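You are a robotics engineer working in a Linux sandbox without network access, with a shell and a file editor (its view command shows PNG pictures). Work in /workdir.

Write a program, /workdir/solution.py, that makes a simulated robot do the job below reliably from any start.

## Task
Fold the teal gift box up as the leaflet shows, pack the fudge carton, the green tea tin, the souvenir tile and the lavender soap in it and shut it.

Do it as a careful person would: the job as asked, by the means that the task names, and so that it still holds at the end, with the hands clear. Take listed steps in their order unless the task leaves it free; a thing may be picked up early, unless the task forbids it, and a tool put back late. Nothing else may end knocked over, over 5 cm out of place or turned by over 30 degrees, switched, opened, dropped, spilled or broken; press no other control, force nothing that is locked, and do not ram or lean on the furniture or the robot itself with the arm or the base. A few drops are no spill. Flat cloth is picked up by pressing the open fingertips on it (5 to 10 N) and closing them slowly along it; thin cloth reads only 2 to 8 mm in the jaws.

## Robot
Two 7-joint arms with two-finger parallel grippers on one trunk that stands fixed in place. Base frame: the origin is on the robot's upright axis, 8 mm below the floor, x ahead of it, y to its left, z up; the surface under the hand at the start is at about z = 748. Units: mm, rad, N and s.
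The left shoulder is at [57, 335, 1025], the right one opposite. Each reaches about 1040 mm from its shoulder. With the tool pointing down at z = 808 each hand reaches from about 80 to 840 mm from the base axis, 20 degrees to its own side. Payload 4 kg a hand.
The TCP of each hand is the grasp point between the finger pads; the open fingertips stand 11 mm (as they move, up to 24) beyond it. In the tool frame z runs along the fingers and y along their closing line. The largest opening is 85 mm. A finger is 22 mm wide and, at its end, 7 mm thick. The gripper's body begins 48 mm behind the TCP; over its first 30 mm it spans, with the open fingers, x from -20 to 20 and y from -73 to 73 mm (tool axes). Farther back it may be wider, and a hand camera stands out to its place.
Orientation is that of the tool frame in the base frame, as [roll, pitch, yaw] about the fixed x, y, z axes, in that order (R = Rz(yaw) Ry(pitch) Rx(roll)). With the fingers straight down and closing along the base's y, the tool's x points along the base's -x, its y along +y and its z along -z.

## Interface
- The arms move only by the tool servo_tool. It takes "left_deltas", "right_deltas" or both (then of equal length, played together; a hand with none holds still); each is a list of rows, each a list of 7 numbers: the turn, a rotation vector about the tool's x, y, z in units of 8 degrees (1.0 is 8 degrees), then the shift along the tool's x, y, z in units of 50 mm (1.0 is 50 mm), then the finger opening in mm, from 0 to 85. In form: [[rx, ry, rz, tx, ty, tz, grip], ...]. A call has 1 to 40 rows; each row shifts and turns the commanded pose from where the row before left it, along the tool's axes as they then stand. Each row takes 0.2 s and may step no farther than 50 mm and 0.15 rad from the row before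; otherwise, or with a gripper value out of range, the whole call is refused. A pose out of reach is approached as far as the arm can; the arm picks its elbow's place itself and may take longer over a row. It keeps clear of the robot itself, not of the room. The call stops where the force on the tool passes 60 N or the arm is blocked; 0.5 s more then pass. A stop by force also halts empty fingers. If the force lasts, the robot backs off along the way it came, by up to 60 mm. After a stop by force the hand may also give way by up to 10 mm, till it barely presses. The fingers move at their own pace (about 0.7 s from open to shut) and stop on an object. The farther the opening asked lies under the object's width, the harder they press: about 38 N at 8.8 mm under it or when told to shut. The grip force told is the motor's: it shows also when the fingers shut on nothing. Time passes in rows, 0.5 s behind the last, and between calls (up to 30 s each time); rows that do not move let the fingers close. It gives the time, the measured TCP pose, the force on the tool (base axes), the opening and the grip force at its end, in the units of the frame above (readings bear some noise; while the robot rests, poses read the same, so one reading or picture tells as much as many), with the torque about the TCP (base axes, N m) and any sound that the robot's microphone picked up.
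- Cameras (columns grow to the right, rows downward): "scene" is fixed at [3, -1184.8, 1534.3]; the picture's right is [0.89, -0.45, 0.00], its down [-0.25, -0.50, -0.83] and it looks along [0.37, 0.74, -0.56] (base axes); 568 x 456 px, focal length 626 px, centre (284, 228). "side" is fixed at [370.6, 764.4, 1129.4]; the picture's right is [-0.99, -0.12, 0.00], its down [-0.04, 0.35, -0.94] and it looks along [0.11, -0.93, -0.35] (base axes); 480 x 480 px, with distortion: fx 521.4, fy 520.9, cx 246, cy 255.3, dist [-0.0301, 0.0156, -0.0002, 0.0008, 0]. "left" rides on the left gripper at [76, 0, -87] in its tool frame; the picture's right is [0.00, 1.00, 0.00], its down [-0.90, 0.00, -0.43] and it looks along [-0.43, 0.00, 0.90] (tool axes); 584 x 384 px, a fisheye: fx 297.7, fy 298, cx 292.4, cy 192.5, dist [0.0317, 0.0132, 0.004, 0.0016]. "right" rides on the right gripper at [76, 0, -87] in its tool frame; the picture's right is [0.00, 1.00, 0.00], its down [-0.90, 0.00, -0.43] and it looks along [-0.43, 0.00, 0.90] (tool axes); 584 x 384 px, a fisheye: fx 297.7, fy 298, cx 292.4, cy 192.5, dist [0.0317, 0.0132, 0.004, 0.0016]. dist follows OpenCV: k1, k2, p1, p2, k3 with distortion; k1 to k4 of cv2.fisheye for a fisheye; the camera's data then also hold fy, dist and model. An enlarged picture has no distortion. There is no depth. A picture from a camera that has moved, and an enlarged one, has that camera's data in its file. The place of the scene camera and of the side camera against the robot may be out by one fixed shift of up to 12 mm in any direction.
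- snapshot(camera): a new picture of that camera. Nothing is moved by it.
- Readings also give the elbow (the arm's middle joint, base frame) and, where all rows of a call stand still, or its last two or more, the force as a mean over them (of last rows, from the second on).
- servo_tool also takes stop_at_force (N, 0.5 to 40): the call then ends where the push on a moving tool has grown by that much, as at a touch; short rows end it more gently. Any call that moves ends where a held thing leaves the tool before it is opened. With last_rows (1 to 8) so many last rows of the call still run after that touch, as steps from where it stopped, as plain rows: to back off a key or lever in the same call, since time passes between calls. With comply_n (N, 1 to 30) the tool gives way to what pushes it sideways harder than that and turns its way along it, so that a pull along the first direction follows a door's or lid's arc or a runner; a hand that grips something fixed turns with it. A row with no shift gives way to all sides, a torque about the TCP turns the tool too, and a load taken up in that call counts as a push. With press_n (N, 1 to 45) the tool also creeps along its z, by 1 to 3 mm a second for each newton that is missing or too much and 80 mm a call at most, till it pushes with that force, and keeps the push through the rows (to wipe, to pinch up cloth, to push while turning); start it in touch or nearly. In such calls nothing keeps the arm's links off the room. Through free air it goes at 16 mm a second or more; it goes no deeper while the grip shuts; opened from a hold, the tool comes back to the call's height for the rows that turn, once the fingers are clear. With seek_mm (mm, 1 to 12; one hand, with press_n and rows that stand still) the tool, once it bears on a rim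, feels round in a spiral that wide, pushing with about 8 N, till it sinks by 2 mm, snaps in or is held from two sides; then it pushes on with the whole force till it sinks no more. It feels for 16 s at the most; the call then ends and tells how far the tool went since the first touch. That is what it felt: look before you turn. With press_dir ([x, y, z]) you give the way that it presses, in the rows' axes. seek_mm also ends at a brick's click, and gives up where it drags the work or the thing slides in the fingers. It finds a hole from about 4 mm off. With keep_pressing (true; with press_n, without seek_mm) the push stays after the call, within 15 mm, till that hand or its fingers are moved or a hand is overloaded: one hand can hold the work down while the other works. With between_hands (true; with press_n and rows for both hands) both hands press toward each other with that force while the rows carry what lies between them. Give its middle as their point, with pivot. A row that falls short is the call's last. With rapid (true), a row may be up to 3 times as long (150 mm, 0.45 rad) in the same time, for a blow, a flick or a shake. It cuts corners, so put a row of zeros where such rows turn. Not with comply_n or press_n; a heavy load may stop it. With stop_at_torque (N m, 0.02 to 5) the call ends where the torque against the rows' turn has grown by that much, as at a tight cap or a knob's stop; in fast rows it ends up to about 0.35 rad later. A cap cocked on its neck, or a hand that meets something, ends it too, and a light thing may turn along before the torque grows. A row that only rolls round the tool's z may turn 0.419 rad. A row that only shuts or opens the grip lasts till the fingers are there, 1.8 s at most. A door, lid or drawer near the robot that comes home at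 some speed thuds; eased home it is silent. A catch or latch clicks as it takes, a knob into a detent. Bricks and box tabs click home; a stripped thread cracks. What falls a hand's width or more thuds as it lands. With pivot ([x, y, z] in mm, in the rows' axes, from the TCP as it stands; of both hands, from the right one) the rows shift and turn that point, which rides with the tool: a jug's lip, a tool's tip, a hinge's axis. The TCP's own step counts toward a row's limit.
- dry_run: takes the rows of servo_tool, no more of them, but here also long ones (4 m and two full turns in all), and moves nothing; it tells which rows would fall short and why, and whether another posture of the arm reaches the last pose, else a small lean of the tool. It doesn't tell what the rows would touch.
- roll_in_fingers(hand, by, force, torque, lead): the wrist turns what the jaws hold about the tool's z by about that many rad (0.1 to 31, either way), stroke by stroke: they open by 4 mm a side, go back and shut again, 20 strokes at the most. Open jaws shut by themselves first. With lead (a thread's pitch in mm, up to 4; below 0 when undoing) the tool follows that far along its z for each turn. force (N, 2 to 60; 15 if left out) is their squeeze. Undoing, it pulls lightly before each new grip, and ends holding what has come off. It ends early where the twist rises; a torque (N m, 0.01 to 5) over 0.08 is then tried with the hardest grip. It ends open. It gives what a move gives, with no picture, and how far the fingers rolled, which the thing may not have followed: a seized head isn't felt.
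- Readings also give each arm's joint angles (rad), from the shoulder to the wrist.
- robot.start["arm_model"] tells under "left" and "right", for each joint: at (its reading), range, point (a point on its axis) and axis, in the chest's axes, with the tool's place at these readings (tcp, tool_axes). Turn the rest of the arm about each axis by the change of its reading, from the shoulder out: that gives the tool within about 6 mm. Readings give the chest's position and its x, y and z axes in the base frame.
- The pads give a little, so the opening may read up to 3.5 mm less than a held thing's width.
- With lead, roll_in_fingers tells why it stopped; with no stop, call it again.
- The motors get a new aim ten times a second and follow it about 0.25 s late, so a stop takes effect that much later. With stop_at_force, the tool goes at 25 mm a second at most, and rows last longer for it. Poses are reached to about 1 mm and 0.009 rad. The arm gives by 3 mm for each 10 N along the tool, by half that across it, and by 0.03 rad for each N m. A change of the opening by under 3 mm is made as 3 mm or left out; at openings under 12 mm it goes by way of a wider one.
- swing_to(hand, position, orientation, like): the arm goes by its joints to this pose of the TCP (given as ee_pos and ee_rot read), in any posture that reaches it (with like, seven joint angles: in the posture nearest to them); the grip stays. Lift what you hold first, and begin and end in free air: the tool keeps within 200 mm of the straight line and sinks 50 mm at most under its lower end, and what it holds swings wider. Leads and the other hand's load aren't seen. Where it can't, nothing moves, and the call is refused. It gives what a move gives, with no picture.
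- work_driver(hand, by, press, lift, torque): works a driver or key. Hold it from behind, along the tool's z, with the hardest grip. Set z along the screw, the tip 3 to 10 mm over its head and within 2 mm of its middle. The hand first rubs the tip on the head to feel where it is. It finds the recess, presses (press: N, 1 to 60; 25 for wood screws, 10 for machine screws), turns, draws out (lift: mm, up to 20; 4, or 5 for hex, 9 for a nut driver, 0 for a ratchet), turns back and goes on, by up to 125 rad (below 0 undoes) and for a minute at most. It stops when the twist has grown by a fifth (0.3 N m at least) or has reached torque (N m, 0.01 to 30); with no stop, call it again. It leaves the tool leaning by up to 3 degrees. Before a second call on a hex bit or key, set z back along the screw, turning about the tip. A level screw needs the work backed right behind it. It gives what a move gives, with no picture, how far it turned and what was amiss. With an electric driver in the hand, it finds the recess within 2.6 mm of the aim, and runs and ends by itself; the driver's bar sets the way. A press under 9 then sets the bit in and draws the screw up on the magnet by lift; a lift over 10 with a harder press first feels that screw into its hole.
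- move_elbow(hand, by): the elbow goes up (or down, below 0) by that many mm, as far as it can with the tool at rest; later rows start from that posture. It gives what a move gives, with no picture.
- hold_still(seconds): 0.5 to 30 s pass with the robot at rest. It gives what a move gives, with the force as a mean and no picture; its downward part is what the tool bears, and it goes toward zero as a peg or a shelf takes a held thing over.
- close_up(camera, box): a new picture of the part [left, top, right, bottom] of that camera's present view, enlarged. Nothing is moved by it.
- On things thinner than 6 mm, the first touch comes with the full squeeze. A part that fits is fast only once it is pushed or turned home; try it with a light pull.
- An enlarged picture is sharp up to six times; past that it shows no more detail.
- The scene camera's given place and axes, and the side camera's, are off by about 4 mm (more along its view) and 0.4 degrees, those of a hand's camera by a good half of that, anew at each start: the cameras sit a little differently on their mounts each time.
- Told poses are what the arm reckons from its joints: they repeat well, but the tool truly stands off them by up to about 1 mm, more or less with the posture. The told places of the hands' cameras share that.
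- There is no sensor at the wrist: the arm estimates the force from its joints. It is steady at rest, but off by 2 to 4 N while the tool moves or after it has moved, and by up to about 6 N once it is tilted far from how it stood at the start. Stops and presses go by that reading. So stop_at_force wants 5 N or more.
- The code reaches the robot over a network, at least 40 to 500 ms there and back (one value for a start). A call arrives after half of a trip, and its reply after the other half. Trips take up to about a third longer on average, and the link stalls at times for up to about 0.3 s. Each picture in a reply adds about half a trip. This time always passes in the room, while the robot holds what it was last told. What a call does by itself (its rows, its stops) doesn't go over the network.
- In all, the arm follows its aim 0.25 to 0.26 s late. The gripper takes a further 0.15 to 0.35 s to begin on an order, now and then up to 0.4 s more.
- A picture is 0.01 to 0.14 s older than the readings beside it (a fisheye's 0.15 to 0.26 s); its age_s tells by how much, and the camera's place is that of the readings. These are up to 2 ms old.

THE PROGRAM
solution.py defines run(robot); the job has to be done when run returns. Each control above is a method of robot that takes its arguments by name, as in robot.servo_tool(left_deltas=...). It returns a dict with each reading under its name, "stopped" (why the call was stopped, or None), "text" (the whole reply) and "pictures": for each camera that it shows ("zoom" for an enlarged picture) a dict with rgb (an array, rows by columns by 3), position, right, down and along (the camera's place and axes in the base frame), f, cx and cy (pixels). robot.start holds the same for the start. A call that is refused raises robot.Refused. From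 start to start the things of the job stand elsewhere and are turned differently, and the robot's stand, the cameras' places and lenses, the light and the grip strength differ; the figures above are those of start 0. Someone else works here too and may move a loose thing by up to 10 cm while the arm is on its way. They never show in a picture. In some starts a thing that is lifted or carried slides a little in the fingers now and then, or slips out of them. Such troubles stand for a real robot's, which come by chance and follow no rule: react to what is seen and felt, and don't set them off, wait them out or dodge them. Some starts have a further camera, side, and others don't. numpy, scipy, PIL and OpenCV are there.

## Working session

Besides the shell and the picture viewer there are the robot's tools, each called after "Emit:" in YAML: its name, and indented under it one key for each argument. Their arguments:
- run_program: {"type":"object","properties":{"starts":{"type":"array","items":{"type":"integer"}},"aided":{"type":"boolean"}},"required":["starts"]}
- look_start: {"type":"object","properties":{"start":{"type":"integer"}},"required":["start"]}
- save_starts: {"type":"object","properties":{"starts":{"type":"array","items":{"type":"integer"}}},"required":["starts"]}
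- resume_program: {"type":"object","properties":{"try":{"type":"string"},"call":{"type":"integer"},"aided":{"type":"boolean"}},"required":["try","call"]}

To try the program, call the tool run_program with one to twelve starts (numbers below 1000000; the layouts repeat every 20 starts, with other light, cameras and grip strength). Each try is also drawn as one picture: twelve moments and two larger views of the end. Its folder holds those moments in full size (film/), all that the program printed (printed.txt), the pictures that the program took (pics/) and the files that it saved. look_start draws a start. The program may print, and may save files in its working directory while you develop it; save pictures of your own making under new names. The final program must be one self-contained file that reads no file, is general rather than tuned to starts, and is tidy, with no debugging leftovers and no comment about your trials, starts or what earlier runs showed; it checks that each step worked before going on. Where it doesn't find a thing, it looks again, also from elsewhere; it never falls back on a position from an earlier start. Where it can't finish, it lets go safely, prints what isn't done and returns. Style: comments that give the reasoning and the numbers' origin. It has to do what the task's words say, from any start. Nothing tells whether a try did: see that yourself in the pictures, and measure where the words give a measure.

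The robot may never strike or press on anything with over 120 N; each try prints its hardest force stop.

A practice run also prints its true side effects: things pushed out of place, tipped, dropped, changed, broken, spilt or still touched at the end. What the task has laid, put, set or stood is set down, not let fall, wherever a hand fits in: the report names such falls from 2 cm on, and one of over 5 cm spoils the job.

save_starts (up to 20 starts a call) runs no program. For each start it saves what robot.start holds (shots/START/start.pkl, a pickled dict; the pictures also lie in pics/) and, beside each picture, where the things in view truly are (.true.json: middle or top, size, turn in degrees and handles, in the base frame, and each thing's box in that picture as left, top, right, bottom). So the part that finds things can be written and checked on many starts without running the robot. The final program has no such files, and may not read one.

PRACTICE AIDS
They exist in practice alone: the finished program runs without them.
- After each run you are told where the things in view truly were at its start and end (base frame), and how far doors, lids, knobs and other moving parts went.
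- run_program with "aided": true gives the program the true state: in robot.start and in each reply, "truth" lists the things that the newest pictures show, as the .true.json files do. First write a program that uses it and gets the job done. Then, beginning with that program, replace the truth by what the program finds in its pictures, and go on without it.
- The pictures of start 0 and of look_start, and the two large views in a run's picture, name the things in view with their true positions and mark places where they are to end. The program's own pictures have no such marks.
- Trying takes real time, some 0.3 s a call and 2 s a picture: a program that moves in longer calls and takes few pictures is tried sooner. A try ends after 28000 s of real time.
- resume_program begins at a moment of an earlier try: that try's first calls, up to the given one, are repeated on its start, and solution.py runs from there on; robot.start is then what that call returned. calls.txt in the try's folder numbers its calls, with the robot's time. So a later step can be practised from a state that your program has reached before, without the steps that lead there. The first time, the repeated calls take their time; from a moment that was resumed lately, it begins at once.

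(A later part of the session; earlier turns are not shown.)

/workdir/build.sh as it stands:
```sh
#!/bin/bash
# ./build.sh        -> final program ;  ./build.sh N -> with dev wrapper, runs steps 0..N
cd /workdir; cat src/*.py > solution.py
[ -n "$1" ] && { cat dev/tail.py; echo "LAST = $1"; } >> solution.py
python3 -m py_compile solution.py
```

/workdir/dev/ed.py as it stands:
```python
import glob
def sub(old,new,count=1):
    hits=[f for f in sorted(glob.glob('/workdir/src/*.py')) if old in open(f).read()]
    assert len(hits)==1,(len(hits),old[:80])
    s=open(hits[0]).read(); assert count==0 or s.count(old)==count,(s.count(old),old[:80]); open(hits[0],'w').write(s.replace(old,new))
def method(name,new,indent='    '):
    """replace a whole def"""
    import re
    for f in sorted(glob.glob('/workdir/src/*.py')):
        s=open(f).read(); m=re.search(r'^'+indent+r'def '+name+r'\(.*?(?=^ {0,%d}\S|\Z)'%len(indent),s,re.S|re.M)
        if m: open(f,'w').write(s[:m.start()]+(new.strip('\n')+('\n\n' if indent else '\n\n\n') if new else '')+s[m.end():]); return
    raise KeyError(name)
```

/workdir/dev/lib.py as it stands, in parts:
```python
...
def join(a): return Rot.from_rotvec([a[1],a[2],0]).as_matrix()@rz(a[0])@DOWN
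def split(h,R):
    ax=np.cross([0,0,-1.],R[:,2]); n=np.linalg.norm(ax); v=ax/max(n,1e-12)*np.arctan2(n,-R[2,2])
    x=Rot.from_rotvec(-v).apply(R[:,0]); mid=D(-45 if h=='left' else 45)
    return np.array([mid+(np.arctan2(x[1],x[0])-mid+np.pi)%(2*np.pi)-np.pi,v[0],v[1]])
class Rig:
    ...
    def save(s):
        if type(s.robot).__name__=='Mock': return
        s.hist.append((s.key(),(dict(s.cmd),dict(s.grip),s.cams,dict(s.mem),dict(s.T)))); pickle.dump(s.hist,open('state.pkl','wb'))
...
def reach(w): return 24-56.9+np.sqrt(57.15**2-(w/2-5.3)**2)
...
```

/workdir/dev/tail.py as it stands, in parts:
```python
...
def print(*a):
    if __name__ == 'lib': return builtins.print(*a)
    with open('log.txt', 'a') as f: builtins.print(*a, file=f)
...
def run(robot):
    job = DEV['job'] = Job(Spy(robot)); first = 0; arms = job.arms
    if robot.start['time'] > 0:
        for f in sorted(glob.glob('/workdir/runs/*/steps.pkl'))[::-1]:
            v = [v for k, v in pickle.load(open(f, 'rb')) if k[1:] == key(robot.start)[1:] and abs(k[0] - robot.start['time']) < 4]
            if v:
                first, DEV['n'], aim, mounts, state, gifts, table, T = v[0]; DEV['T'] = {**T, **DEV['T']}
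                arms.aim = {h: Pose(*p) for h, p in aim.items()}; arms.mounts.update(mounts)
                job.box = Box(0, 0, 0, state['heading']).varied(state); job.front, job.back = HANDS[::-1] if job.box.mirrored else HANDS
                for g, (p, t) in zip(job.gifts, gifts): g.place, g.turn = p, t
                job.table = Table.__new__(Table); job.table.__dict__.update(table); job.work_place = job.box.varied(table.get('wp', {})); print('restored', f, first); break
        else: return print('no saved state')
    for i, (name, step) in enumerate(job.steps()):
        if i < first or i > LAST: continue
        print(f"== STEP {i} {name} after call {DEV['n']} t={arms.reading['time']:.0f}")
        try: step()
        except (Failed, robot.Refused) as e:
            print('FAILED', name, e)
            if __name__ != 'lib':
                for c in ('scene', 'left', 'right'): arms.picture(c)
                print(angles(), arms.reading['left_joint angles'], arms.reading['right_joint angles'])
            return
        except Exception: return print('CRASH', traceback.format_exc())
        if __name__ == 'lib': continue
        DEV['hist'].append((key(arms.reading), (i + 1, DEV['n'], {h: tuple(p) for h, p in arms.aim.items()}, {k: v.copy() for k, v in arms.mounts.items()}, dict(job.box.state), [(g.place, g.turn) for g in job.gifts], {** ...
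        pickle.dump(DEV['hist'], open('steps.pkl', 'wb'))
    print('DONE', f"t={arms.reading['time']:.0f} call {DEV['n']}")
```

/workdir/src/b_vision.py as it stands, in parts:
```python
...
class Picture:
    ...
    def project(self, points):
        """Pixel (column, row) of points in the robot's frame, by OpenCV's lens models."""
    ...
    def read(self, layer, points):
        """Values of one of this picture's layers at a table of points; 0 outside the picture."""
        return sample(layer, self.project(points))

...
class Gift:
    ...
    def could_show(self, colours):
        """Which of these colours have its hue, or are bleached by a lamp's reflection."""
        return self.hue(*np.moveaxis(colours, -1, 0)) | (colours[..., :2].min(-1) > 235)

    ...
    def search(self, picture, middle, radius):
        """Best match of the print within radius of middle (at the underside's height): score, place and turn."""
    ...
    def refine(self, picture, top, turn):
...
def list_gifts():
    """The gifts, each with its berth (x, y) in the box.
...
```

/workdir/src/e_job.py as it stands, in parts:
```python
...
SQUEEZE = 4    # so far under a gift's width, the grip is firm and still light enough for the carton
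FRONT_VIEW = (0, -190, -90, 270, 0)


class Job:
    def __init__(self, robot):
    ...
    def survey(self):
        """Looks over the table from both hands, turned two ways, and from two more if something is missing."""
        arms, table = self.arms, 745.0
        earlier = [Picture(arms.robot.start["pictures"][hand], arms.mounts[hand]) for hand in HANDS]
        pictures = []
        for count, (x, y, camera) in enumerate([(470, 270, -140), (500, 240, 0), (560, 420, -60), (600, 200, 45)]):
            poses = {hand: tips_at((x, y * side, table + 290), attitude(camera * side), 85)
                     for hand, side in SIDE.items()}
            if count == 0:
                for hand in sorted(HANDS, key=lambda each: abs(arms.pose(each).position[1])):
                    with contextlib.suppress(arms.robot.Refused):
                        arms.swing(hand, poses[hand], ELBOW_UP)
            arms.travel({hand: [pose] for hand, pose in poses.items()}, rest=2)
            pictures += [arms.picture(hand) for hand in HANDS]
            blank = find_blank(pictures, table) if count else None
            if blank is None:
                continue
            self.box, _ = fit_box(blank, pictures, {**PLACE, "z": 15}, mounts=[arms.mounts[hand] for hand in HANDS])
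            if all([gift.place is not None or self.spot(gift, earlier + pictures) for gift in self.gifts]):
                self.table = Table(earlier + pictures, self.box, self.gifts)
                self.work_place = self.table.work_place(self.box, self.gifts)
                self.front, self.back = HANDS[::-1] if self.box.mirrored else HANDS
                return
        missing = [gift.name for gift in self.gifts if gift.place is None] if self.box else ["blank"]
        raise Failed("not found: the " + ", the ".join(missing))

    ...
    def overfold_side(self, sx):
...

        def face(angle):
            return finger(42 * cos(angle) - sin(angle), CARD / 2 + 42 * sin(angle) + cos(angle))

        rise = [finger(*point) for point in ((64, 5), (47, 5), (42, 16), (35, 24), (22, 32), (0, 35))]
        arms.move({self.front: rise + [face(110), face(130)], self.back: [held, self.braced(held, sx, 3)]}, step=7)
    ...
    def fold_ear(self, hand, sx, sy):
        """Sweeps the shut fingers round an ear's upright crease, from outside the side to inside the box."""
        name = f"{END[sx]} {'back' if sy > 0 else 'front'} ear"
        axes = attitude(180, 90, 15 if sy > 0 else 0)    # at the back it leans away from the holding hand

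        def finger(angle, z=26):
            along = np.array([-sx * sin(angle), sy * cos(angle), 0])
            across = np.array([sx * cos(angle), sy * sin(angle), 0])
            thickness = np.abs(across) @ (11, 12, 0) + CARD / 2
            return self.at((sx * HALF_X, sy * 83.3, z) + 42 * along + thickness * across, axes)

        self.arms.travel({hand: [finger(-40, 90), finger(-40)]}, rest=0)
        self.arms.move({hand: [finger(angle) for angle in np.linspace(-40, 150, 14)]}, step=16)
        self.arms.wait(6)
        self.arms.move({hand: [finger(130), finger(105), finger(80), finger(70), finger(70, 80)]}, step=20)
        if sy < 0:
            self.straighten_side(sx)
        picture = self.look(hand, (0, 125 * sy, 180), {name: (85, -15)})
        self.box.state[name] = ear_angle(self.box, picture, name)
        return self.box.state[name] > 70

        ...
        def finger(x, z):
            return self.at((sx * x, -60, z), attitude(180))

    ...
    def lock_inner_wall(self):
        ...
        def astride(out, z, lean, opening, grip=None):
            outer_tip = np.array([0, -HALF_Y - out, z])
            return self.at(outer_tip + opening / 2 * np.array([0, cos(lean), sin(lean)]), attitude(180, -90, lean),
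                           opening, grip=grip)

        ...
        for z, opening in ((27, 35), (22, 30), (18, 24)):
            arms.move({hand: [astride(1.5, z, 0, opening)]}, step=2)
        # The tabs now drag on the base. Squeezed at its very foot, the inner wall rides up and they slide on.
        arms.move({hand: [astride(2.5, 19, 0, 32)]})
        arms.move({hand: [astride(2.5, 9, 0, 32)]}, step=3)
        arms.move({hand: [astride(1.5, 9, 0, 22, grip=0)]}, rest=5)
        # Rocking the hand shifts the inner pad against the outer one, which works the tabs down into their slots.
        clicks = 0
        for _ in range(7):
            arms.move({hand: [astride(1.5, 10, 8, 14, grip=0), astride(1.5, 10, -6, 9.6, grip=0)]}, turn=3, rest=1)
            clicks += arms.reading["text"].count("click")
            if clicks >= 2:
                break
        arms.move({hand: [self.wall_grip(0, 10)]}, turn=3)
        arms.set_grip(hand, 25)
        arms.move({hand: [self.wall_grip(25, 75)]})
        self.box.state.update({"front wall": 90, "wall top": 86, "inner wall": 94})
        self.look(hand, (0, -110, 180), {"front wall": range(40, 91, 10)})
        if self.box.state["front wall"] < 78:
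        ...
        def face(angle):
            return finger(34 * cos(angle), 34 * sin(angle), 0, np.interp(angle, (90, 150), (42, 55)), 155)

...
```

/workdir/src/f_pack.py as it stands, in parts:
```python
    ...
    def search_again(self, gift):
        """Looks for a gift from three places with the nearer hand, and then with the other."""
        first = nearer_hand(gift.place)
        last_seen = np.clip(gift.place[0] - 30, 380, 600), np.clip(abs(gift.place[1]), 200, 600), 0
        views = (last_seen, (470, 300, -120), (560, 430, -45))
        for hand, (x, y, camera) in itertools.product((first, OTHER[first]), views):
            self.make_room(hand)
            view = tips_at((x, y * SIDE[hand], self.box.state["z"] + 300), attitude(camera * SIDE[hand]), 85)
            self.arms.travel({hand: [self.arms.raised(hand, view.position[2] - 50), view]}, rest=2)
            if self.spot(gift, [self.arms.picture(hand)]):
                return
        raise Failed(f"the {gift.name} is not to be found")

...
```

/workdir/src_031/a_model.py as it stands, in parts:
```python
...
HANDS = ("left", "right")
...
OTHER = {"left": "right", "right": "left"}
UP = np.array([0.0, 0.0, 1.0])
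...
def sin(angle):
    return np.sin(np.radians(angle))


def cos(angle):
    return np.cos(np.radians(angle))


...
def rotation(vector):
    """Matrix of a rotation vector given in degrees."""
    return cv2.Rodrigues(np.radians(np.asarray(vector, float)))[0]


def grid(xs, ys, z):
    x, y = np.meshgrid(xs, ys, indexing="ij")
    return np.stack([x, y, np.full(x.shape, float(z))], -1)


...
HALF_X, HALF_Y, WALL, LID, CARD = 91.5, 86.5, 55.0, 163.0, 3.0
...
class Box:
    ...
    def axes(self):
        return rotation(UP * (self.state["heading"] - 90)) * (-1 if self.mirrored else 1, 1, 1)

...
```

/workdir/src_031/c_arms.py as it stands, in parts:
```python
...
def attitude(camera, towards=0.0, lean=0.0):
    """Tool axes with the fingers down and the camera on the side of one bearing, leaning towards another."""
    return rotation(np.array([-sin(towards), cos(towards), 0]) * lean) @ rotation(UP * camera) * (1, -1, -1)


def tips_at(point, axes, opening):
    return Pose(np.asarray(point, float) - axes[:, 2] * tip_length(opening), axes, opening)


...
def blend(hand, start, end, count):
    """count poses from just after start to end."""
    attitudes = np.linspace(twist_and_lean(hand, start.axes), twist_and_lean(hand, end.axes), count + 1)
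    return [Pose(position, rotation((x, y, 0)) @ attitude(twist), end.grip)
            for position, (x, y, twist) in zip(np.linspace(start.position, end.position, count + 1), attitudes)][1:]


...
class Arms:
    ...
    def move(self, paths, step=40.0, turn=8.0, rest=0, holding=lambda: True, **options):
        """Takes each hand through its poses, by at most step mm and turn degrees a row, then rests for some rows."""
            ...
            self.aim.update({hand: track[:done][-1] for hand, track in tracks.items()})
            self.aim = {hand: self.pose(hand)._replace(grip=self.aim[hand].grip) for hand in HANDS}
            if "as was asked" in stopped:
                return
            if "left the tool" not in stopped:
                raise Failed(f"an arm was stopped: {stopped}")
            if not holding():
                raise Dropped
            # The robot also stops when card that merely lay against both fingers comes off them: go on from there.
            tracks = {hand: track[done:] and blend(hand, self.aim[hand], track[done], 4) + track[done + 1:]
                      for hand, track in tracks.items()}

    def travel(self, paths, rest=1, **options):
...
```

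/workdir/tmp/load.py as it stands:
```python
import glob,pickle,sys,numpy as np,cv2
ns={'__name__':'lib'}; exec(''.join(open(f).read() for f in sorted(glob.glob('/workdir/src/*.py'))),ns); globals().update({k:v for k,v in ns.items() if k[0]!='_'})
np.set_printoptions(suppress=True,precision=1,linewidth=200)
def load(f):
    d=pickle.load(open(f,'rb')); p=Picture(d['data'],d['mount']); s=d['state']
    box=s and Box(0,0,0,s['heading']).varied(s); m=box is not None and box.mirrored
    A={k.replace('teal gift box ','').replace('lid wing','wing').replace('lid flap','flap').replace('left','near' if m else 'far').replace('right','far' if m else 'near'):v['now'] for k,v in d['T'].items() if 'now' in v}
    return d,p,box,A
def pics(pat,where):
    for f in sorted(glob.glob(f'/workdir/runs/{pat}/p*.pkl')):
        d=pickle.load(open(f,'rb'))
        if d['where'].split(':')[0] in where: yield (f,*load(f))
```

```bash
cd /workdir && cat > tmp/lg.sh <<'E'
#!/bin/bash
# lg.sh RUN FROM_PATTERN TO_PATTERN
sed -n "/$2/,/$3/p" /workdir/runs/$1/log.txt | awk '!/FIT/ || $2!=p {print} {p=$2}' | sed 's/^\(#[0-9]*\) [0-9]*s /\1 /' | cut -c1-${4:-170}
E
chmod +x tmp/lg.sh; tmp/lg.sh 032_start148 '^#52 ' '^#66 \|FIT #66'; tmp/lg.sh 032_start148 'STEP 4' 'FAILED'
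```

```text
== STEP 4 folding up the front wall after call 110 t=244
#111 fold_front_wall:1078 l -1,-113,172 g0,1,0 F0,2,-1 w84.7/0 | true(0,0,0 -0.2°)
  FIT #112 fold_front_wall:1078 n=133 x=483.0 y=64.8 h=-89.8 true(0,-0,-0 -0.2°) 
#113 fold_front_wall:1079 l 0,-223,10 g0,0,0 F-1,2,0 w0.0/32 | true(0,0,0 -0.2°)
#114 fold_front_wall:1081 l -1,-212,11 g-1,-6,-1 F-2,-9,0 w0.0/30 | fw=3 iw=3 wt=3 true(0,0,0 -0.2°)
#115 fold_front_wall:1083 l -1,-152,58 g-1,-1,0 F0,-2,0 w0.0/30 | fw=7 iw=12 wt=74 true(0,0,0 -0.2°)
#116 fold_front_wall:1084 l 0,-188,80 g0,-1,0 F0,2,0 w0.0/32 | fw=0 iw=0 wt=38 true(0,0,0 -0.2°)
#117 fold_front_wall:1085 l 0,-166,36 g0,0,0 F-2,0,2 w49.7/0 | true(0,0,0 -0.2°)
#118 fold_front_wall:1086 l -1,-163,33 g-1,0,0 F-3,2,2 w3.1/34 | fw=2 iw=5 wt=47 true(0,0,0 -0.2°)
#119 fold_front_wall:1091 l -1,-75,96 g-1,-2,0 F-4,-3,-6 w2.8/34 | bw=2 fw=87 iw=-3 ffe=89 fs=81 wt=24 true(0,0,0 -0.2° t2)
#120 fold_front_wall:1092 l -1,-124,85 g-1,2,0 F0,7,-4 w3.1/35 | fw=52 iw=0 ffe=83 wt=30 true(0,0,0 0.8° t1)
#121 fold_front_wall:1093 l 0,-126,89 g0,0,0 F-1,1,0 w50.4/0 | bw=0 fw=47 true(0,0,0 0.8°)
#122 fold_front_wall:1094 l 0,-129,123 g0,0,0 F-1,1,0 w60.5/0 | true(0,0,0 0.8°)
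#123 fold_front_wall:1096 l 48,-140,205 g0,0,0 F-2,1,-1 w85.0/0 | true(0,0,0 0.8°)
  FIT #124 fold_front_wall:1096 n=94 x=482.8 y=66.9 h=-89.6 fw=48.0 wt=30.0 true(-0,2,-0 0.6°) 
== STEP 5 rolling the inner wall in after call 124 t=283
#125 lock_inner_wall:1116 l -1,-183,51 g0,0,0 F-3,0,3 w60.5/0 | true(0,2,0 0.6°)
#126 lock_inner_wall:1117 l -1,-109,55 g-1,-1,0 F-3,-1,4 w60.5/1 | fw=74 ffe=86 wt=45 true(0,1,0 0.6°)
   NOTE stopped in row 21 (left hand): the held thing left the tool; the commanded pose is now the measured one
#127 lock_inner_wall:1118 l -1,-69,34 g0,0,0 F-1,1,1 w39.9/1 r 1,55,11 g0,0,0 F0,0,5 w39.9/0 | fw=87 iw=73 ffe=89 fs=86 wt=59 true(0,1,0 0.6°)
#128 lock_inner_wall:1120 l -1,-70,28 g-1,0,1 F0,0,3 w36.8/3 | iw=75 wt=65 true(0,1,0 0.6°)
#129 lock_inner_wall:1120 l -1,-72,24 g-1,1,2 F0,0,6 w28.7/1 | fw=90 iw=81 ffe=92 fs=88 wt=69 true(0,1,0 0.6°)
   NOTE stopped in row 3 (left hand): the held thing left the tool; the commanded pose is now the measured one
#130 lock_inner_wall:1120 l -1,-76,20 g0,0,0 F0,0,3 w23.4/2 r 1,55,11 g0,0,0 F0,-1,3 w39.9/0 | iw=88 ffe=90 wt=72 true(0,1,0 0.6°)
#131 lock_inner_wall:1122 l -1,-72,20 g-1,1,1 F-1,0,4 w32.5/1 | fw=88 iw=80 wt=70 true(1,2,0 0.6°)
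#132 lock_inner_wall:1123 l 0,-73,9 g0,0,0 F1,2,2 w32.5/1 | iw=85 true(1,-1,0 0.6°)
#133 lock_inner_wall:1124 l 1,-78,9 g1,0,0 F-2,-1,0 w9.1/23 | fw=90 iw=110 true(1,6,1 0.6° t1)
#134 lock_inner_wall:1128 l -1,-82,14 g-1,1,4 F-1,-1,1 w9.4/40 | bw=2 true(0,2,1 -0.4° t2)
#135 lock_inner_wall:1128 l -1,-82,14 g-1,1,4 F0,-1,4 w9.4/40 | iw=113 wt=67 true(0,2,1 -0.4° t2)
#136 lock_inner_wall:1128 l -1,-82,14 g-1,1,5 F1,-3,2 w9.4/40 | iw=115 wt=65 true(0,2,0 -0.4° t2)
#137 lock_inner_wall:1128 l -1,-81,14 g-1,1,5 F2,-2,4 w9.4/40 | true(0,2,0 -0.4° t2)
#138 lock_inner_wall:1128 l -1,-81,14 g-1,1,5 F1,-2,4 w9.4/39 | true(0,2,0 -0.4° t2)
#139 lock_inner_wall:1128 l -2,-81,14 g-1,1,5 F2,-1,4 w9.4/40 | true(0,2,0 -0.4° t2)
#140 lock_inner_wall:1128 l -1,-81,15 g-1,1,5 F-1,-2,4 w9.4/40 | true(0,2,0 -0.4° t2)
#141 lock_inner_wall:1132 l 1,-84,10 g1,0,0 F-1,3,-1 w9.1/39 | bw=0 iw=118 wt=62 true(2,0,1 0.6°)
#142 lock_inner_wall:1133 l 1,-83,11 g1,1,1 F-1,2,1 w25.2/0 | iw=105 wt=58 true(1,-4,0 0.6°)
#143 lock_inner_wall:1134 l 1,-84,75 g1,0,1 F0,1,-1 w24.8/0 | fw=52 iw=70 ffe=83 fs=83 wt=39 true(1,-7,0 0.6°)
#144 lock_inner_wall:1136 l 49,-110,155 g1,0,-1 F-2,1,-1 w85.0/0 | true(1,-7,0 0.6°)
  FIT #145 lock_inner_wall:1136 n=65 x=485.7 y=75.3 h=-90.2 fw=50.5 true(4,1,-0 1.2°) 
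#146 lock_inner_wall:1116 l 0,-182,53 g0,1,1 F-3,1,1 w60.5/0 | true(4,1,0 1.2°)
#147 lock_inner_wall:1117 l 0,-108,55 g0,-1,1 F-4,2,0 w60.5/0 | true(4,1,0 1.2°)
#148 lock_inner_wall:1118 l 0,-63,48 g0,5,14 F4,2,21 w44.1/22 | fw=76 iw=110 ffe=97 fs=92 nfe=96 ns=92 wt=11 true(5,16,0 0.2°)
#149 lock_inner_wall:1120 l -1,-63,48 g0,7,20 F8,4,33 w43.0/36 | true(4,16,0 0.2°)
#150 lock_inner_wall:1120 l -1,-63,47 g-1,10,24 F9,7,40 w42.3/33 | true(4,16,0 0.2°)
#151 lock_inner_wall:1120 l -1,-63,47 g-1,12,27 F11,11,44 w42.3/33 | fw=77 true(4,15,0 0.2°)
#152 lock_inner_wall:1122 l -1,-63,47 g-1,10,26 F10,6,45 w42.3/33 | iw=112 true(4,15,0 0.2°)
   NOTE stopped in row 4 (left hand): the force on the tool passed its limit at 64 N (the readings are from after the stop); the commanded pose is now the mea
#153 lock_inner_wall:1123 l -4,-61,47 g0,0,0 F-1,0,4 w37.4/19 r 3,64,11 g0,0,0 F1,0,2 w39.9/0 | fw=80 iw=114 wt=8 true(3,16,0 -0.8°)
FAILED rolling the inner wall in an arm was stopped: stopped in row 4 (left hand): the force on the tool passed its limit at 64 N (the readings are from after the stop); 
```

```bash
cd /workdir && for s in 143 140; do tmp/lg.sh 032_start$s 'wall:1123' 'wall:1134' 130; echo; done;  for d in runs/03[012]_start*; do echo -n "${d#runs/}: "; python3 - $d <<'E'
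import sys,re
L=open(sys.argv[1]+'/log.txt').read().split('== STEP 5')
if len(L)<2: print(); sys.exit()
L=[l for l in L[1].split('== STEP 6')[0].split('\n')]
st={};out=[]
ks=[re.search(r'wall:(\d+)',l).group(1) for l in L if l.startswith('#')]
u=list(dict.fromkeys(ks))
for l in L:
    for k,v in re.findall(r' (iw|wt)=(\d+)',l): st[k]=v
    if 'click' in l: out.append('CLICK')
    if l.startswith('#'):
        k=u.index(re.search(r'wall:(\d+)',l).group(1))
        if k in(6,7): out.append(re.search(r' w([\d./]+)',l).group(1)+' %s,%s'%(st['iw'],st['wt'])+(re.search(r' t\d',l) or [''])[0])
print(' | '.join(out[:7]))
E
done
```

```text
#107 lock_inner_wall:1123 l 0,-72,10 g0,1,1 F-1,2,3 w31.9/1 | iw=56 true(1,0,0 0.4°)
#108 lock_inner_wall:1124 l 0,-76,10 g0,1,1 F1,-1,2 w9.1/23 | iw=109 wt=71 true(1,7,0 0.4°)
   NOTE heard: click, click
#109 lock_inner_wall:1128 l -1,-83,13 g-1,0,3 F1,-3,5 w10.8/36 | iw=101 wt=80 true(0,1,0 0.4° t1)
#110 lock_inner_wall:1132 l 0,-83,10 g0,1,0 F0,1,-1 w9.1/36 | true(1,1,0 0.4°)
#111 lock_inner_wall:1133 l 0,-83,10 g0,0,0 F0,0,0 w25.2/0 | iw=100 true(1,1,0 0.4°)
#112 lock_inner_wall:1134 l 0,-83,76 g0,0,1 F0,0,0 w25.2/0 | true(1,1,0 0.4°)

#132 lock_inner_wall:1123 l 0,-73,10 g0,0,1 F-1,2,2 w32.9/1 | iw=56 true(1,1,0 0.5°)
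#133 lock_inner_wall:1124 l 0,-77,10 g0,0,1 F-1,-1,1 w18.7/22 | fw=89 iw=91 wt=78 true(1,2,0 0.5°)
   NOTE heard: click, click
#134 lock_inner_wall:1128 l -2,-82,13 g-2,0,4 F0,0,4 w10.8/22 | fw=90 iw=101 wt=80 true(0,2,0 -0.5° t1)
#135 lock_inner_wall:1132 l 0,-83,10 g0,0,0 F-1,-1,-2 w9.1/23 | true(2,0,0 0.5°)
#136 lock_inner_wall:1133 l 0,-83,11 g0,0,1 F0,-1,-1 w25.2/0 | iw=99 true(1,0,0 0.5°)
#137 lock_inner_wall:1134 l 1,-84,75 g1,0,0 F0,0,0 w25.2/0 | true(1,0,0 0.5°)

030_start100: 31.9/2 56,97 | 9.1/42 109,71 | CLICK
030_start101: 32.0/1 58,97 | 9.2/30 109,71 | CLICK
030_start102: 32.0/1 55,98 | 9.2/33 109,71 | CLICK
030_start103: 32.4/1 56,98 | 9.2/40 107,73 | CLICK
030_start106: 33.2/1 56,96 | 9.1/23 109,71 | CLICK
030_start108: 32.8/0 57,98 | 9.2/41 106,74 | CLICK
030_start109: 32.7/2 54,97 | 9.1/29 109,72 | CLICK
030_start113: 32.9/1 56,97 | 22.8/18 78,86 | CLICK
030_start115: 
030_start116: 32.9/1 60,97 | 9.2/36 110,71 | CLICK
030_start118: 31.9/1 57,98 | 9.2/28 109,71 | CLICK
030_start119: 32.6/1 56,97 | 9.3/34 109,71 | CLICK
031_start115: 18.4/21 92,77 | CLICK | 10.8/22 100,80 t1
031_start121: 
031_start122: 9.2/29 110,71 | 10.5/32 102,78 t1 | CLICK | 10.0/31 100,80 t2
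031_start124: 
031_start125: 9.2/43 107,73 | 10.4/42 104,76 t1 | 10.0/43 102,78 t1 | CLICK | 10.0/43 101,80 t1
031_start127: 9.1/27 109,71 | CLICK | 10.4/27 101,80 t1
031_start129: 9.2/31 109,71 | 10.5/30 102,79 t1 | CLICK | 10.5/31 99,81 t2
031_start130: 9.2/28 109,71 | CLICK | 10.4/28 101,80 t1
031_start131: 9.3/28 109,71 | CLICK | 10.8/28 101,80 t1
031_start132: 9.3/31 110,70 | CLICK | 10.4/31 101,79 t1
031_start134: 22.8/16 77,87 | 18.4/19 99,72 t1 | 11.6/17 105,76 t1 | CLICK | 11.2/17 101,80 t1
031_start137: 9.2/28 109,71 | CLICK | 10.4/28 101,80 t1
032_start121: 9.2/25 109,71 | CLICK | 10.8/31 100,80 t1
032_start124: 9.2/37 110,70 | CLICK | 10.3/36 101,80 t1
032_start129: 9.2/31 109,71 | 10.5/30 102,79 t1 | CLICK | 9.9/30 100,81 t2
032_start132: 9.3/31 109,71 | CLICK | 10.4/31 101,80 t1
032_start140: 18.7/22 91,78 | CLICK | 10.8/22 101,80 t1
032_start143: 9.1/23 109,71 | CLICK | 10.8/36 101,80 t1
032_start146: 23.5/21 72,91 | 19.7/22 95,74 | CLICK | 11.9/23 101,79
032_start148: 9.1/23 110,70 t1 | 9.4/40 110,70 t2 | 9.4/40 113,67 t2 | 9.4/40 115,65 t2 | 9.4/40 115,65 t2 | 9.4/39 115,65 t2 | 9.4/40 115,65 t2
032_start153: 
032_start156: 18.1/29 93,76 | CLICK | 10.8/30 101,80 t1
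032_start158: 9.1/21 109,71 | CLICK | 10.8/25 101,80 t1
032_start159: 
```

```bash
cd /workdir && grep "^#5[6-9] \|^#6[0-5] " runs/032_start148/log.txt | cut -c1-190; grep "FIT #60" runs/032_start148/log.txt; cd tmp; cat > t3.py <<'E'
from load import *
from PIL import Image
ims=[]
for f,d,p,box,A in pics('032_start159',['survey']):
    if d['cam']!='left': continue
    g=list_gifts()[2]; t=d['T'][g.name]; c=np.array([*t['centre'][:2],t['foot_top_z'][1]]); u,v=p.project(c)
    r=g.refine(p,c,t['yaw']); g.share=-1; r2=g.refine(p,c,t['yaw']); col=p.read(p.rgb,c+grid(range(-20,21,2),range(-20,21,2),0)@rotation(UP*t['yaw']).T).reshape(-1,3)
    print(f[-8:],round(u),round(v),r[0],r2[0],g.could_show(col).mean(),np.percentile(col[:,2]/col[:,0],[10,50,70,90]).round(2).tolist(),col.mean(0))
    ims.append(np.uint8(d['data']['rgb']))
Image.fromarray(np.vstack([np.hstack(ims[:2]),np.hstack(ims[2:4])])).save('m.png')
E
python3 t3.py
```

```text
#56 102s pry_side:1012 l -135,-4,44 g-9,-4,9 F-11,-2,7 w0.0/30 | fs=52 true(2,-2,0 1.3°)
#57 104s pry_side:1013 l -166,0,31 g0,0,0 F1,1,0 w0.0/30 r 23,33,10 g0,0,0 F-1,2,5 w39.5/0 | fs=22 true(2,-2,0 1.3°)
#58 107s fold_side:983 l 23,-120,156 g0,0,0 F-2,1,1 w84.7/0 | true(2,-2,0 1.3°)
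#61 120s overfold_side:1024 l -78,-1,36 g-3,-1,3 F-5,-1,2 w0.0/30 r 22,34,10 g2,-1,0 F2,1,7 w39.5/2 | fs=114 true(11,-1,0 2.2°)
#62 122s overfold_side:1025 l -68,1,24 g-5,1,9 F-5,-1,12 w0.0/30 | fbe=-5 ffe=-5 fs=138 true(11,-1,0 2.2°)
#64 132s overfold_side:1027 l -123,0,80 g0,0,0 F0,2,0 w0.0/26 r 22,34,10 g-1,-1,0 F-1,1,6 w39.5/1 | fbe=0 ffe=0 fs=83 true(11,-1,0 2.2°)
#65 135s fold_side:985 l 23,-120,155 g0,0,-1 F0,-1,-1 w84.7/0 | true(11,-1,0 2.2°)
p004.pkl 196 257 0.550450357648419 0.550450357648419 0.5260770975056689 [0.84, 0.97, 1.11, 1.32] [ 93.8  97.8 102.6]
p007.pkl 248 -72 0.0 0.0 0.0 [nan, nan, nan, nan] [0. 0. 0.]
p010.pkl 214 -35 0.0 0.0 0.0 [nan, nan, nan, nan] [0. 0. 0.]
p013.pkl 323 -12 0.0 0.2524478291386105 0.17006802721088435 [nan, nan, nan, nan] [25.3 26.8 28.7]/workdir/tmp/t3.py:8: RuntimeWarning: invalid value encountered in divide
  print(f[-8:],round(u),round(v),r[0],r2[0],g.could_show(col).mean(),np.percentile(col[:,2]/col[:,0],[10,50,70,90]).round(2).tolist(),col.mean(0))
```

View /workdir/tmp/m.png

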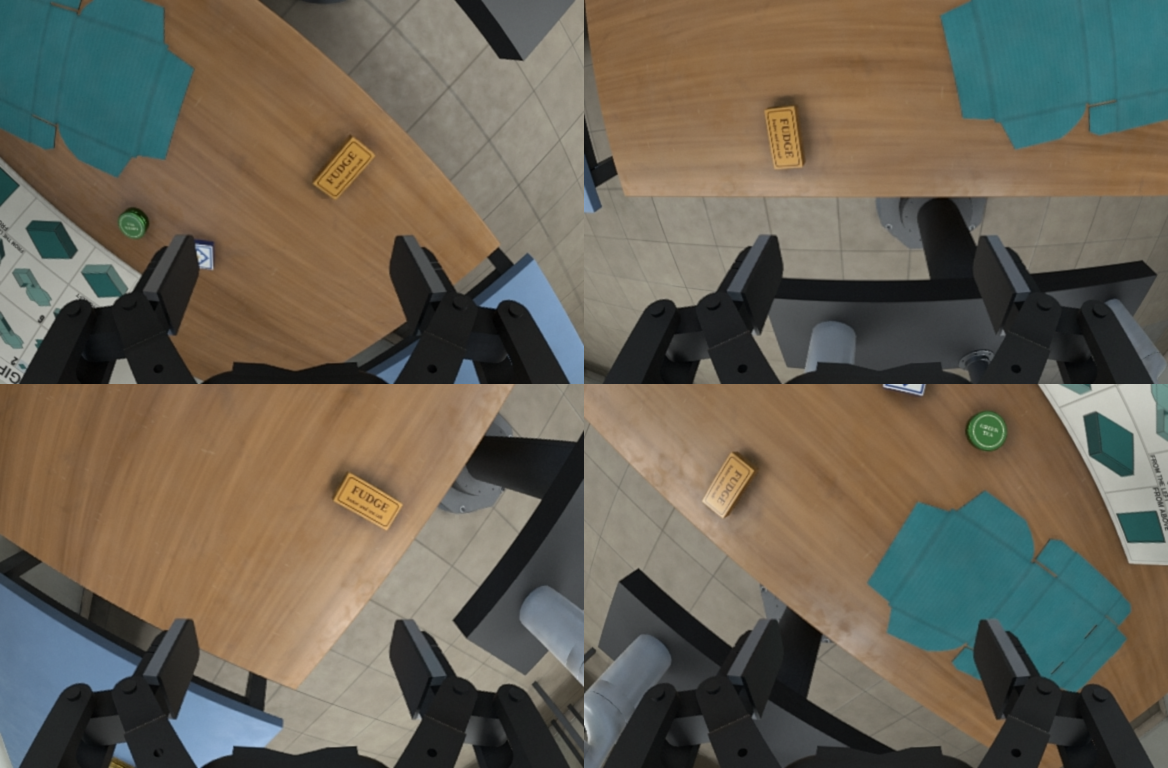

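```bash
cd /workdir/tmp; cat > t4.py <<'E'
from load import *
import itertools
P=[p for f,d,p,box,A in pics('032_start1[45]*',['survey'])]
dark=np.mean([p.rgb.max(-1)<110 for p in P],0)>0.8; dark[:225]=0
mask=cv2.morphologyEx(np.uint8(dark),cv2.MORPH_CLOSE,np.ones((25,25))); ok=np.float32(1-mask)
p=P[0]; p.mount=np.zeros(6)
G=grid(np.arange(240,901,20),np.arange(-700,701,20),20)
want=(np.hypot(G[...,0]-57,abs(G[...,1])-335)<840)
R=np.array([[0,1,0],[-.9,0,-.43],[-.43,0,.9]]).T
def cover(x,y,c,h=290):
    pose=tips_at((x,y,h),attitude(c),85); p.position=pose.position+pose.axes@(76,0,-87); p.axes=pose.axes@R
    m=np.min([p.read(ok,G+(42*cos(a),42*sin(a),0)) for a in range(0,360,30)],0)>.5
    m&=np.linalg.norm(G-p.position,axis=-1)<580
    ahead=p.position+p.axes[:,2]*150; m&=np.abs(G-ahead)[...,:2].max(-1)<380
    return np.int32(m)+m[:,::-1]
def show(n): print('\n'.join(''.join(str(v) if w else ' ' for v,w in zip(r[35:],q[35:])) for r,q in zip(n[::-2],want[::-2])))
C={k:cover(*k) for k in itertools.product(range(400,641,40),range(170,581,50),range(-180,61,20)) if 300<np.hypot(k[0]-57,k[1]-335)<600}
n=cover(470,270,-140)+cover(500,240,0); print((n[want]>0).mean()); show(n)
def val(n): return (np.array([0,1,1.3,1.35,*[1.35]*20])[n])[want].mean()
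for i in range(3):
    k=max(C,key=lambda k:val(n+C[k])); n=n+C[k]; print(k,(n[want]>0).mean(),(n[want]>1).mean())
show(n)
n=0*n
for i in range(4):
    k=max(C,key=lambda k:val(n+C[k])); n=n+C[k]; print(k,(n[want]>0).mean(),(n[want]>1).mean())
E
python3 t4.py
```

```text
0.7315140845070423
                                    
     0000000000000000000000000      
00111111110000000001100000000000000 
221111111100000000111111000000000000
222221111110000001111111111000000000
222222111111000011111111111110000000
222222111111111111111111111111000000
444433211111111111111222222221100000
444444322222222222222222222111100000
443333322222222222222222211111100000
222333322222222222222222111111100000
222222322222222222222222221111100000
222222211222222222222222222222211000
222222211112222222222222222222211000
221112211111122222221112222222211000
001111111111111222211111112222111000
000000111111111112111111111111111000
(600, 470, -140) 0.9568661971830986 0.5845070422535211
(560, 270, -60) 0.9881161971830986 0.7680457746478874
(520, 370, -120) 0.996919014084507 0.9088908450704225
                                    
     1222222222333333111111221      
00122333332222333334421112222211111 
222223333322233333444333222223321111
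222233333332233334444333334333332211
222222333333333344444444444443332221
222222122234444444444444443333222211
444433211233334444444555444443322221
444444323334444445555555544333322222
443333333333444444455555544433322111
222333433333344444444455444444322111
222233433333333444444444554443321111
223333322333333344444444445555522111
233333322223333334444444444455433222
442223322222233322332334444444433222
223322222222222322322223334333233222
222111222222222212122222222222223221
(520, 320, -140) 0.6205985915492958 0.02464788732394366
(560, 170, -40) 0.8543133802816901 0.4335387323943662
(520, 470, -60) 0.9837147887323944 0.6632922535211268
(600, 420, -140) 0.9960387323943662 0.8683978873239436
```

```bash
cd /workdir && cat > tmp/e2.py <<'E'
from ed import *
sub('''FRONT_VIEW = (0, -190, -90, 270, 0)
''','''FRONT_VIEW = (0, -190, -90, 270, 0)
# Places of the left hand and bearings of its camera that, with their mirror images, show all the table within reach.
TABLE_VIEWS = [(470, 270, -140), (500, 240, 0), (600, 470, -140), (560, 270, -60), (520, 370, -120)]
''')
sub('''enumerate([(470, 270, -140), (500, 240, 0), (560, 420, -60), (600, 200, 45)])''','enumerate(TABLE_VIEWS)')
sub('''turned two ways, and from two more if something is missing''','''turned two ways, and from more places if something is missing''')
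sub('''        views = (last_seen, (470, 300, -120), (560, 430, -45))
        for hand, (x, y, camera) in itertools.product((first, OTHER[first]), views):''','''        for (x, y, camera), hand in itertools.product((last_seen, *TABLE_VIEWS), (first, OTHER[first])):''')
sub('''Looks for a gift from three places with the nearer hand, and then with the other.''','''Looks for a gift with both hands in turn, first round where it was and then all over the table.''')
sub('''            found = re.search(r"row (\\d+)", stopped)
            done = int(found.group(1)) if found else 40
            # After a stop, both hands aim at where they are.
            self.aim.update({hand: track[:done][-1] for hand, track in tracks.items()})
            self.aim = {hand: self.pose(hand)._replace(grip=self.aim[hand].grip) for hand in HANDS}
''','''            found = re.search(r"row (\\d+)", stopped)
            done = int(found.group(1)) if found else 40
            tracks = {hand: tracks.get(hand, [self.aim[hand]]) for hand in HANDS}
            tracks = {hand: track[:done][-1:] + track[done:] for hand, track in tracks.items()}
            # After a stop, both hands aim at where they are.
            self.aim = {hand: self.pose(hand)._replace(grip=track[0].grip) for hand, track in tracks.items()}
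''')
sub('''            # The robot also stops when card that merely lay against both fingers comes off them: go on from there.
            tracks = {hand: track[done:] and blend(hand, self.aim[hand], track[done], 4) + track[done + 1:]
                      for hand, track in tracks.items()}
''','''            # The robot also stops when card that merely lay against both fingers comes off them. Both hands then
            # take up their push again and go on.
            length = max(map(len, tracks.values()))
            tracks = {hand: blend(hand, self.aim[hand], track[0], 3) + (track + track[-1:] * length)[1:length]
                      for hand, track in tracks.items()}
''')
sub('''        def face(angle):
            return finger(42 * cos(angle) - sin(angle), CARD / 2 + 42 * sin(angle) + cos(angle))
''','''        def face(angle):
            # Past 145 degrees the ears would be bent for good. Pushing away from the robot the arm yields less.
            return finger(42 * cos(angle) - sin(angle) + 8.5 * (sx > 0), CARD / 2 + 42 * sin(angle) + cos(angle))
''')
sub('''[finger(-40, 90), finger(-40)]''','''[finger(-55, 90), finger(-55)]''')
sub('''np.linspace(-40, 150, 14)''','''np.linspace(-55, 150, 15)''')
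sub('''        for _ in range(7):
            arms.move({hand: [astride(1.5, 10, 8, 14, grip=0), astride(1.5, 10, -6, 9.6, grip=0)]}, turn=3, rest=1)
''','''        for more in (0, 2, 4, 6, 6, 6):
            inward = astride(1.5, 10 - more, -6 - more, 9.6, grip=0)
            arms.move({hand: [astride(1.5, 10, 8, 14, grip=0), inward]}, turn=3, rest=1)
''')
E
PYTHONPATH=dev python3 tmp/e2.py && ./build.sh 5 && awk 'length>120' src/*.py;  grep "carry.*box=\|leaf=\|FAIL\|CRASH\|Error" tmp/mock*.txt | grep -v "carry:1367 box=[012]" | cut -c5-160
```

```text
mock11.txt:   !! pry_side:1008 leaf=18(left:cam)
mock11.txt:   !! pry_side:1009 leaf=13(left:cam)
mock11.txt:   !! overfold_side:1024 leaf=19(left:cam)
mock12.txt:   !! pry_side:1008 leaf=18(right:cam)
mock12.txt:   !! pry_side:1009 leaf=13(right:cam)
mock12.txt:   !! overfold_side:1024 leaf=19(right:cam)
mock12.txt:   !! take:1304 leaf=11(left:cam)
mock12.txt:   !! take:1311 leaf=11(left:cam)
mock12.txt:   !! take:1312 leaf=10(left:cam)
mock12.txt:   !! take:1314 leaf=17(left:cam)
mock12.txt:   !! carry:1362 leaf=11(left:cam)
mock19.txt:FileNotFoundError: [Errno 2] No such file or directory: '/workdir/runs/032_start159/steps.pkl'
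```

Emit:
resume_program:
  try: "032_start148"
  call: 124
  aided: true

```text
start 148: the program ran to its end; ended at 283 s after 0 calls; force stops 0; side effects: gr box is still touched; picture: runs/033_start148/film.png
truly, at the start (base frame, mm): teal gift box middle [562.0, 52.0, 737.0], turned 170.0 degrees; fudge carton middle [326.0, 248.0, 745.0], turned -56.0 degrees; teal gift box inside top [562.0, 50.0, 738.0], turned 170.0 degrees; green tea tin middle [354.0, 110.0, 746.0], turned 2.0 degrees; souvenir tile middle [294.0, 410.0, 743.0], turned 109.0 degrees; lavender soap middle [329.0, -335.0, 745.0], turned -46.0 degrees; teal gift box right back ear middle [425.0, -38.0, 737.0], turned to 0.0 degrees (shut 90.0, open 0.0); teal gift box back wall middle [542.0, -61.0, 737.0], turned to -0.0 degrees (shut 90.0, open 0.0); teal gift box right lid wing middle [415.0, -153.0, 737.0], turned to 0.0 degrees (shut 90.0, open 0.0); teal gift box lid middle [522.0, -168.0, 737.0], turned to 0.0 degrees (shut 90.0, open 0.0); teal gift box right side middle [445.0, 73.0, 737.0], turned to 0.0 degrees (shut 90.0, open 0.0); teal gift box left back ear middle [659.0, -80.0, 737.0], turned to 0.0 degrees (shut 90.0, open 0.0); teal gift box lid flap middle [504.0, -271.0, 737.0], turned to 0.0 degrees (shut 90.0, open 0.0); teal gift box left lid wing middle [629.0, -191.0, 737.0], turned to 0.0 degrees (shut 90.0, open 0.0); teal gift box right front ear middle [465.0, 183.0, 737.0], turned to -0.0 degrees (shut 90.0, open 0.0); teal gift box left side middle [679.0, 31.0, 737.0], turned to 0.0 degrees (shut 90.0, open 0.0)
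truly, at the end (base frame, mm): teal gift box middle [483.0, 65.0, 737.0], turned -179.0 degrees; fudge carton middle [415.0, 385.0, 745.0], turned -57.0 degrees; teal gift box inside top [483.0, 64.0, 738.0], turned -179.0 degrees; green tea tin middle [535.0, 385.0, 746.0], turned 2.0 degrees; souvenir tile middle [294.0, 410.0, 743.0], turned 109.0 degrees; lavender soap middle [329.0, -335.0, 745.0], turned -46.0 degrees; teal gift box back wall middle [484.0, -49.0, 737.0], turned to 0.2 degrees (shut 90.0, open 0.0); teal gift box left back ear middle [580.0, -46.0, 764.0], turned to -0.3 degrees (shut 90.0, open 0.0); teal gift box right side middle [391.0, 65.0, 765.0], turned to 88.3 degrees (shut 90.0, open 0.0); teal gift box right back ear middle [374.0, -42.0, 764.0], turned to -36.7 degrees (shut 90.0, open 0.0); teal gift box left side middle [579.0, 66.0, 764.0], turned to 81.2 degrees (shut 90.0, open 0.0); teal gift box inner wall middle [482.0, 196.0, 811.0], turned to 0.6 degrees (shut 90.0, open 0.0); teal gift box lid middle [485.0, -158.0, 737.0], turned to -0.2 degrees (shut 90.0, open 0.0); teal gift box right front ear middle [419.0, 149.0, 765.0], turned to 89.1 degrees (shut 90.0, open 0.0); teal gift box left front ear middle [549.0, 153.0, 769.0], turned to 82.9 degrees (shut 90.0, open 0.0); teal gift box front wall middle [482.0, 171.0, 757.0], turned to 47.2 degrees (shut 90.0, open 0.0)
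truly, parts that move: teal gift box right back ear turns from 90 (shut) to 0 (open) degrees: 0 at the start, -67.6 to 0.1 on the way, -36.7 at the end; teal gift box back wall turns from 90 (shut) to 0 (open) degrees: -0 at the start, -0 to 1.9 on the way, 0.2 at the end; teal gift box right lid wing turns from 90 (shut) to 0 (open) degrees: 0 at the start, 0 to 0.1 on the way, 0.1 at the end; teal gift box lid turns from 90 (shut) to 0 (open) degrees: 0 at the start, -0.2 to 0 on the way, -0.2 at the end; teal gift box right side turns from 90 (shut) to 0 (open) degrees: 0 at the start, 0 to 157.6 on the way, 88.3 at the end; teal gift box left back ear turns from 90 (shut) to 0 (open) degrees: 0 at the start, -11.6 to 0 on the way, -0.3 at the end; teal gift box lid flap turns from 90 (shut) to 0 (open) degrees: 0 at the start, 0 to 0 on the way, 0 at the end; teal gift box left lid wing turns from 90 (shut) to 0 (open) degrees: 0 at the start, 0 to 0 on the way, 0 at the end
```

```bash
cd /workdir && cat runs/033_start148/log.txt | tail -5; sed -i "s/if k\[1:\] == key(robot.start)\[1:\] and abs(k\[0\] - robot.start\['time'\]) < 4/if np.abs(np.subtract(k[1:], key(robot.start)[1:])).max() < 0.8 and abs(k[0] - robot.start['time']) < 6/" dev/tail.py && grep -c "np.subtract" dev/tail.py && ./build.sh 5
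```

```text
no saved state
1
```

Emit:
resume_program:
  try: "032_start148"
  call: 124
  aided: true

```text
start 148: the program ran to its end; ended at 422 s after 66 calls; force stops 0; side effects: gr box is still touched; picture: runs/034_start148/film.png
truly, at the start (base frame, mm): teal gift box middle [562.0, 52.0, 737.0], turned 170.0 degrees; fudge carton middle [326.0, 248.0, 745.0], turned -56.0 degrees; teal gift box inside top [562.0, 50.0, 738.0], turned 170.0 degrees; green tea tin middle [354.0, 110.0, 746.0], turned 2.0 degrees; souvenir tile middle [294.0, 410.0, 743.0], turned 109.0 degrees; lavender soap middle [329.0, -335.0, 745.0], turned -46.0 degrees; teal gift box right back ear middle [425.0, -38.0, 737.0], turned to 0.0 degrees (shut 90.0, open 0.0); teal gift box back wall middle [542.0, -61.0, 737.0], turned to -0.0 degrees (shut 90.0, open 0.0); teal gift box right lid wing middle [415.0, -153.0, 737.0], turned to 0.0 degrees (shut 90.0, open 0.0); teal gift box lid middle [522.0, -168.0, 737.0], turned to 0.0 degrees (shut 90.0, open 0.0); teal gift box right side middle [445.0, 73.0, 737.0], turned to 0.0 degrees (shut 90.0, open 0.0); teal gift box left back ear middle [659.0, -80.0, 737.0], turned to 0.0 degrees (shut 90.0, open 0.0); teal gift box lid flap middle [504.0, -271.0, 737.0], turned to 0.0 degrees (shut 90.0, open 0.0); teal gift box left lid wing middle [629.0, -191.0, 737.0], turned to 0.0 degrees (shut 90.0, open 0.0); teal gift box right front ear middle [465.0, 183.0, 737.0], turned to -0.0 degrees (shut 90.0, open 0.0); teal gift box left side middle [679.0, 31.0, 737.0], turned to 0.0 degrees (shut 90.0, open 0.0)
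truly, at the end (base frame, mm): teal gift box middle [484.0, 66.0, 737.0], turned 180.0 degrees; fudge carton middle [415.0, 385.0, 745.0], turned -57.0 degrees; teal gift box inside top [484.0, 64.0, 738.0], turned 180.0 degrees; green tea tin middle [535.0, 385.0, 746.0], turned 2.0 degrees; souvenir tile middle [294.0, 410.0, 743.0], turned 109.0 degrees; lavender soap middle [329.0, -335.0, 745.0], turned -46.0 degrees; teal gift box back wall middle [484.0, -48.0, 737.0], turned to 0.2 degrees (shut 90.0, open 0.0); teal gift box left back ear middle [579.0, -47.0, 764.0], turned to -0.3 degrees (shut 90.0, open 0.0); teal gift box right back ear middle [375.0, -40.0, 764.0], turned to -36.7 degrees (shut 90.0, open 0.0); teal gift box right side middle [393.0, 66.0, 765.0], turned to 89.6 degrees (shut 90.0, open 0.0); teal gift box inner wall middle [485.0, 161.0, 795.0], turned to 71.6 degrees (shut 90.0, open 0.0); teal gift box left side middle [579.0, 66.0, 764.0], turned to 83.0 degrees (shut 90.0, open 0.0); teal gift box wall top middle [485.0, 187.0, 784.0], turned to 39.4 degrees (shut 90.0, open 0.0); teal gift box right front ear middle [422.0, 150.0, 765.0], turned to 89.2 degrees (shut 90.0, open 0.0); teal gift box front wall middle [485.0, 170.0, 759.0], turned to 51.9 degrees (shut 90.0, open 0.0); teal gift box lid middle [484.0, -157.0, 737.0], turned to -0.3 degrees (shut 90.0, open 0.0)
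truly, parts that move: teal gift box right back ear turns from 90 (shut) to 0 (open) degrees: 0 at the start, -36.7 to 0 on the way, -36.7 at the end; teal gift box back wall turns from 90 (shut) to 0 (open) degrees: -0 at the start, -0 to 2.2 on the way, 0.2 at the end; teal gift box right lid wing turns from 90 (shut) to 0 (open) degrees: 0 at the start, 0 to 0 on the way, 0 at the end; teal gift box lid turns from 90 (shut) to 0 (open) degrees: 0 at the start, -0.3 to 0 on the way, -0.3 at the end; teal gift box right side turns from 90 (shut) to 0 (open) degrees: 0 at the start, 0 to 89.6 on the way, 89.6 at the end; teal gift box left back ear turns from 90 (shut) to 0 (open) degrees: 0 at the start, -0.3 to 0 on the way, -0.3 at the end; teal gift box lid flap turns from 90 (shut) to 0 (open) degrees: 0 at the start, 0 to 0 on the way, 0 at the end; teal gift box left lid wing turns from 90 (shut) to 0 (open) degrees: 0 at the start, 0 to 0 on the way, 0 at the end
```

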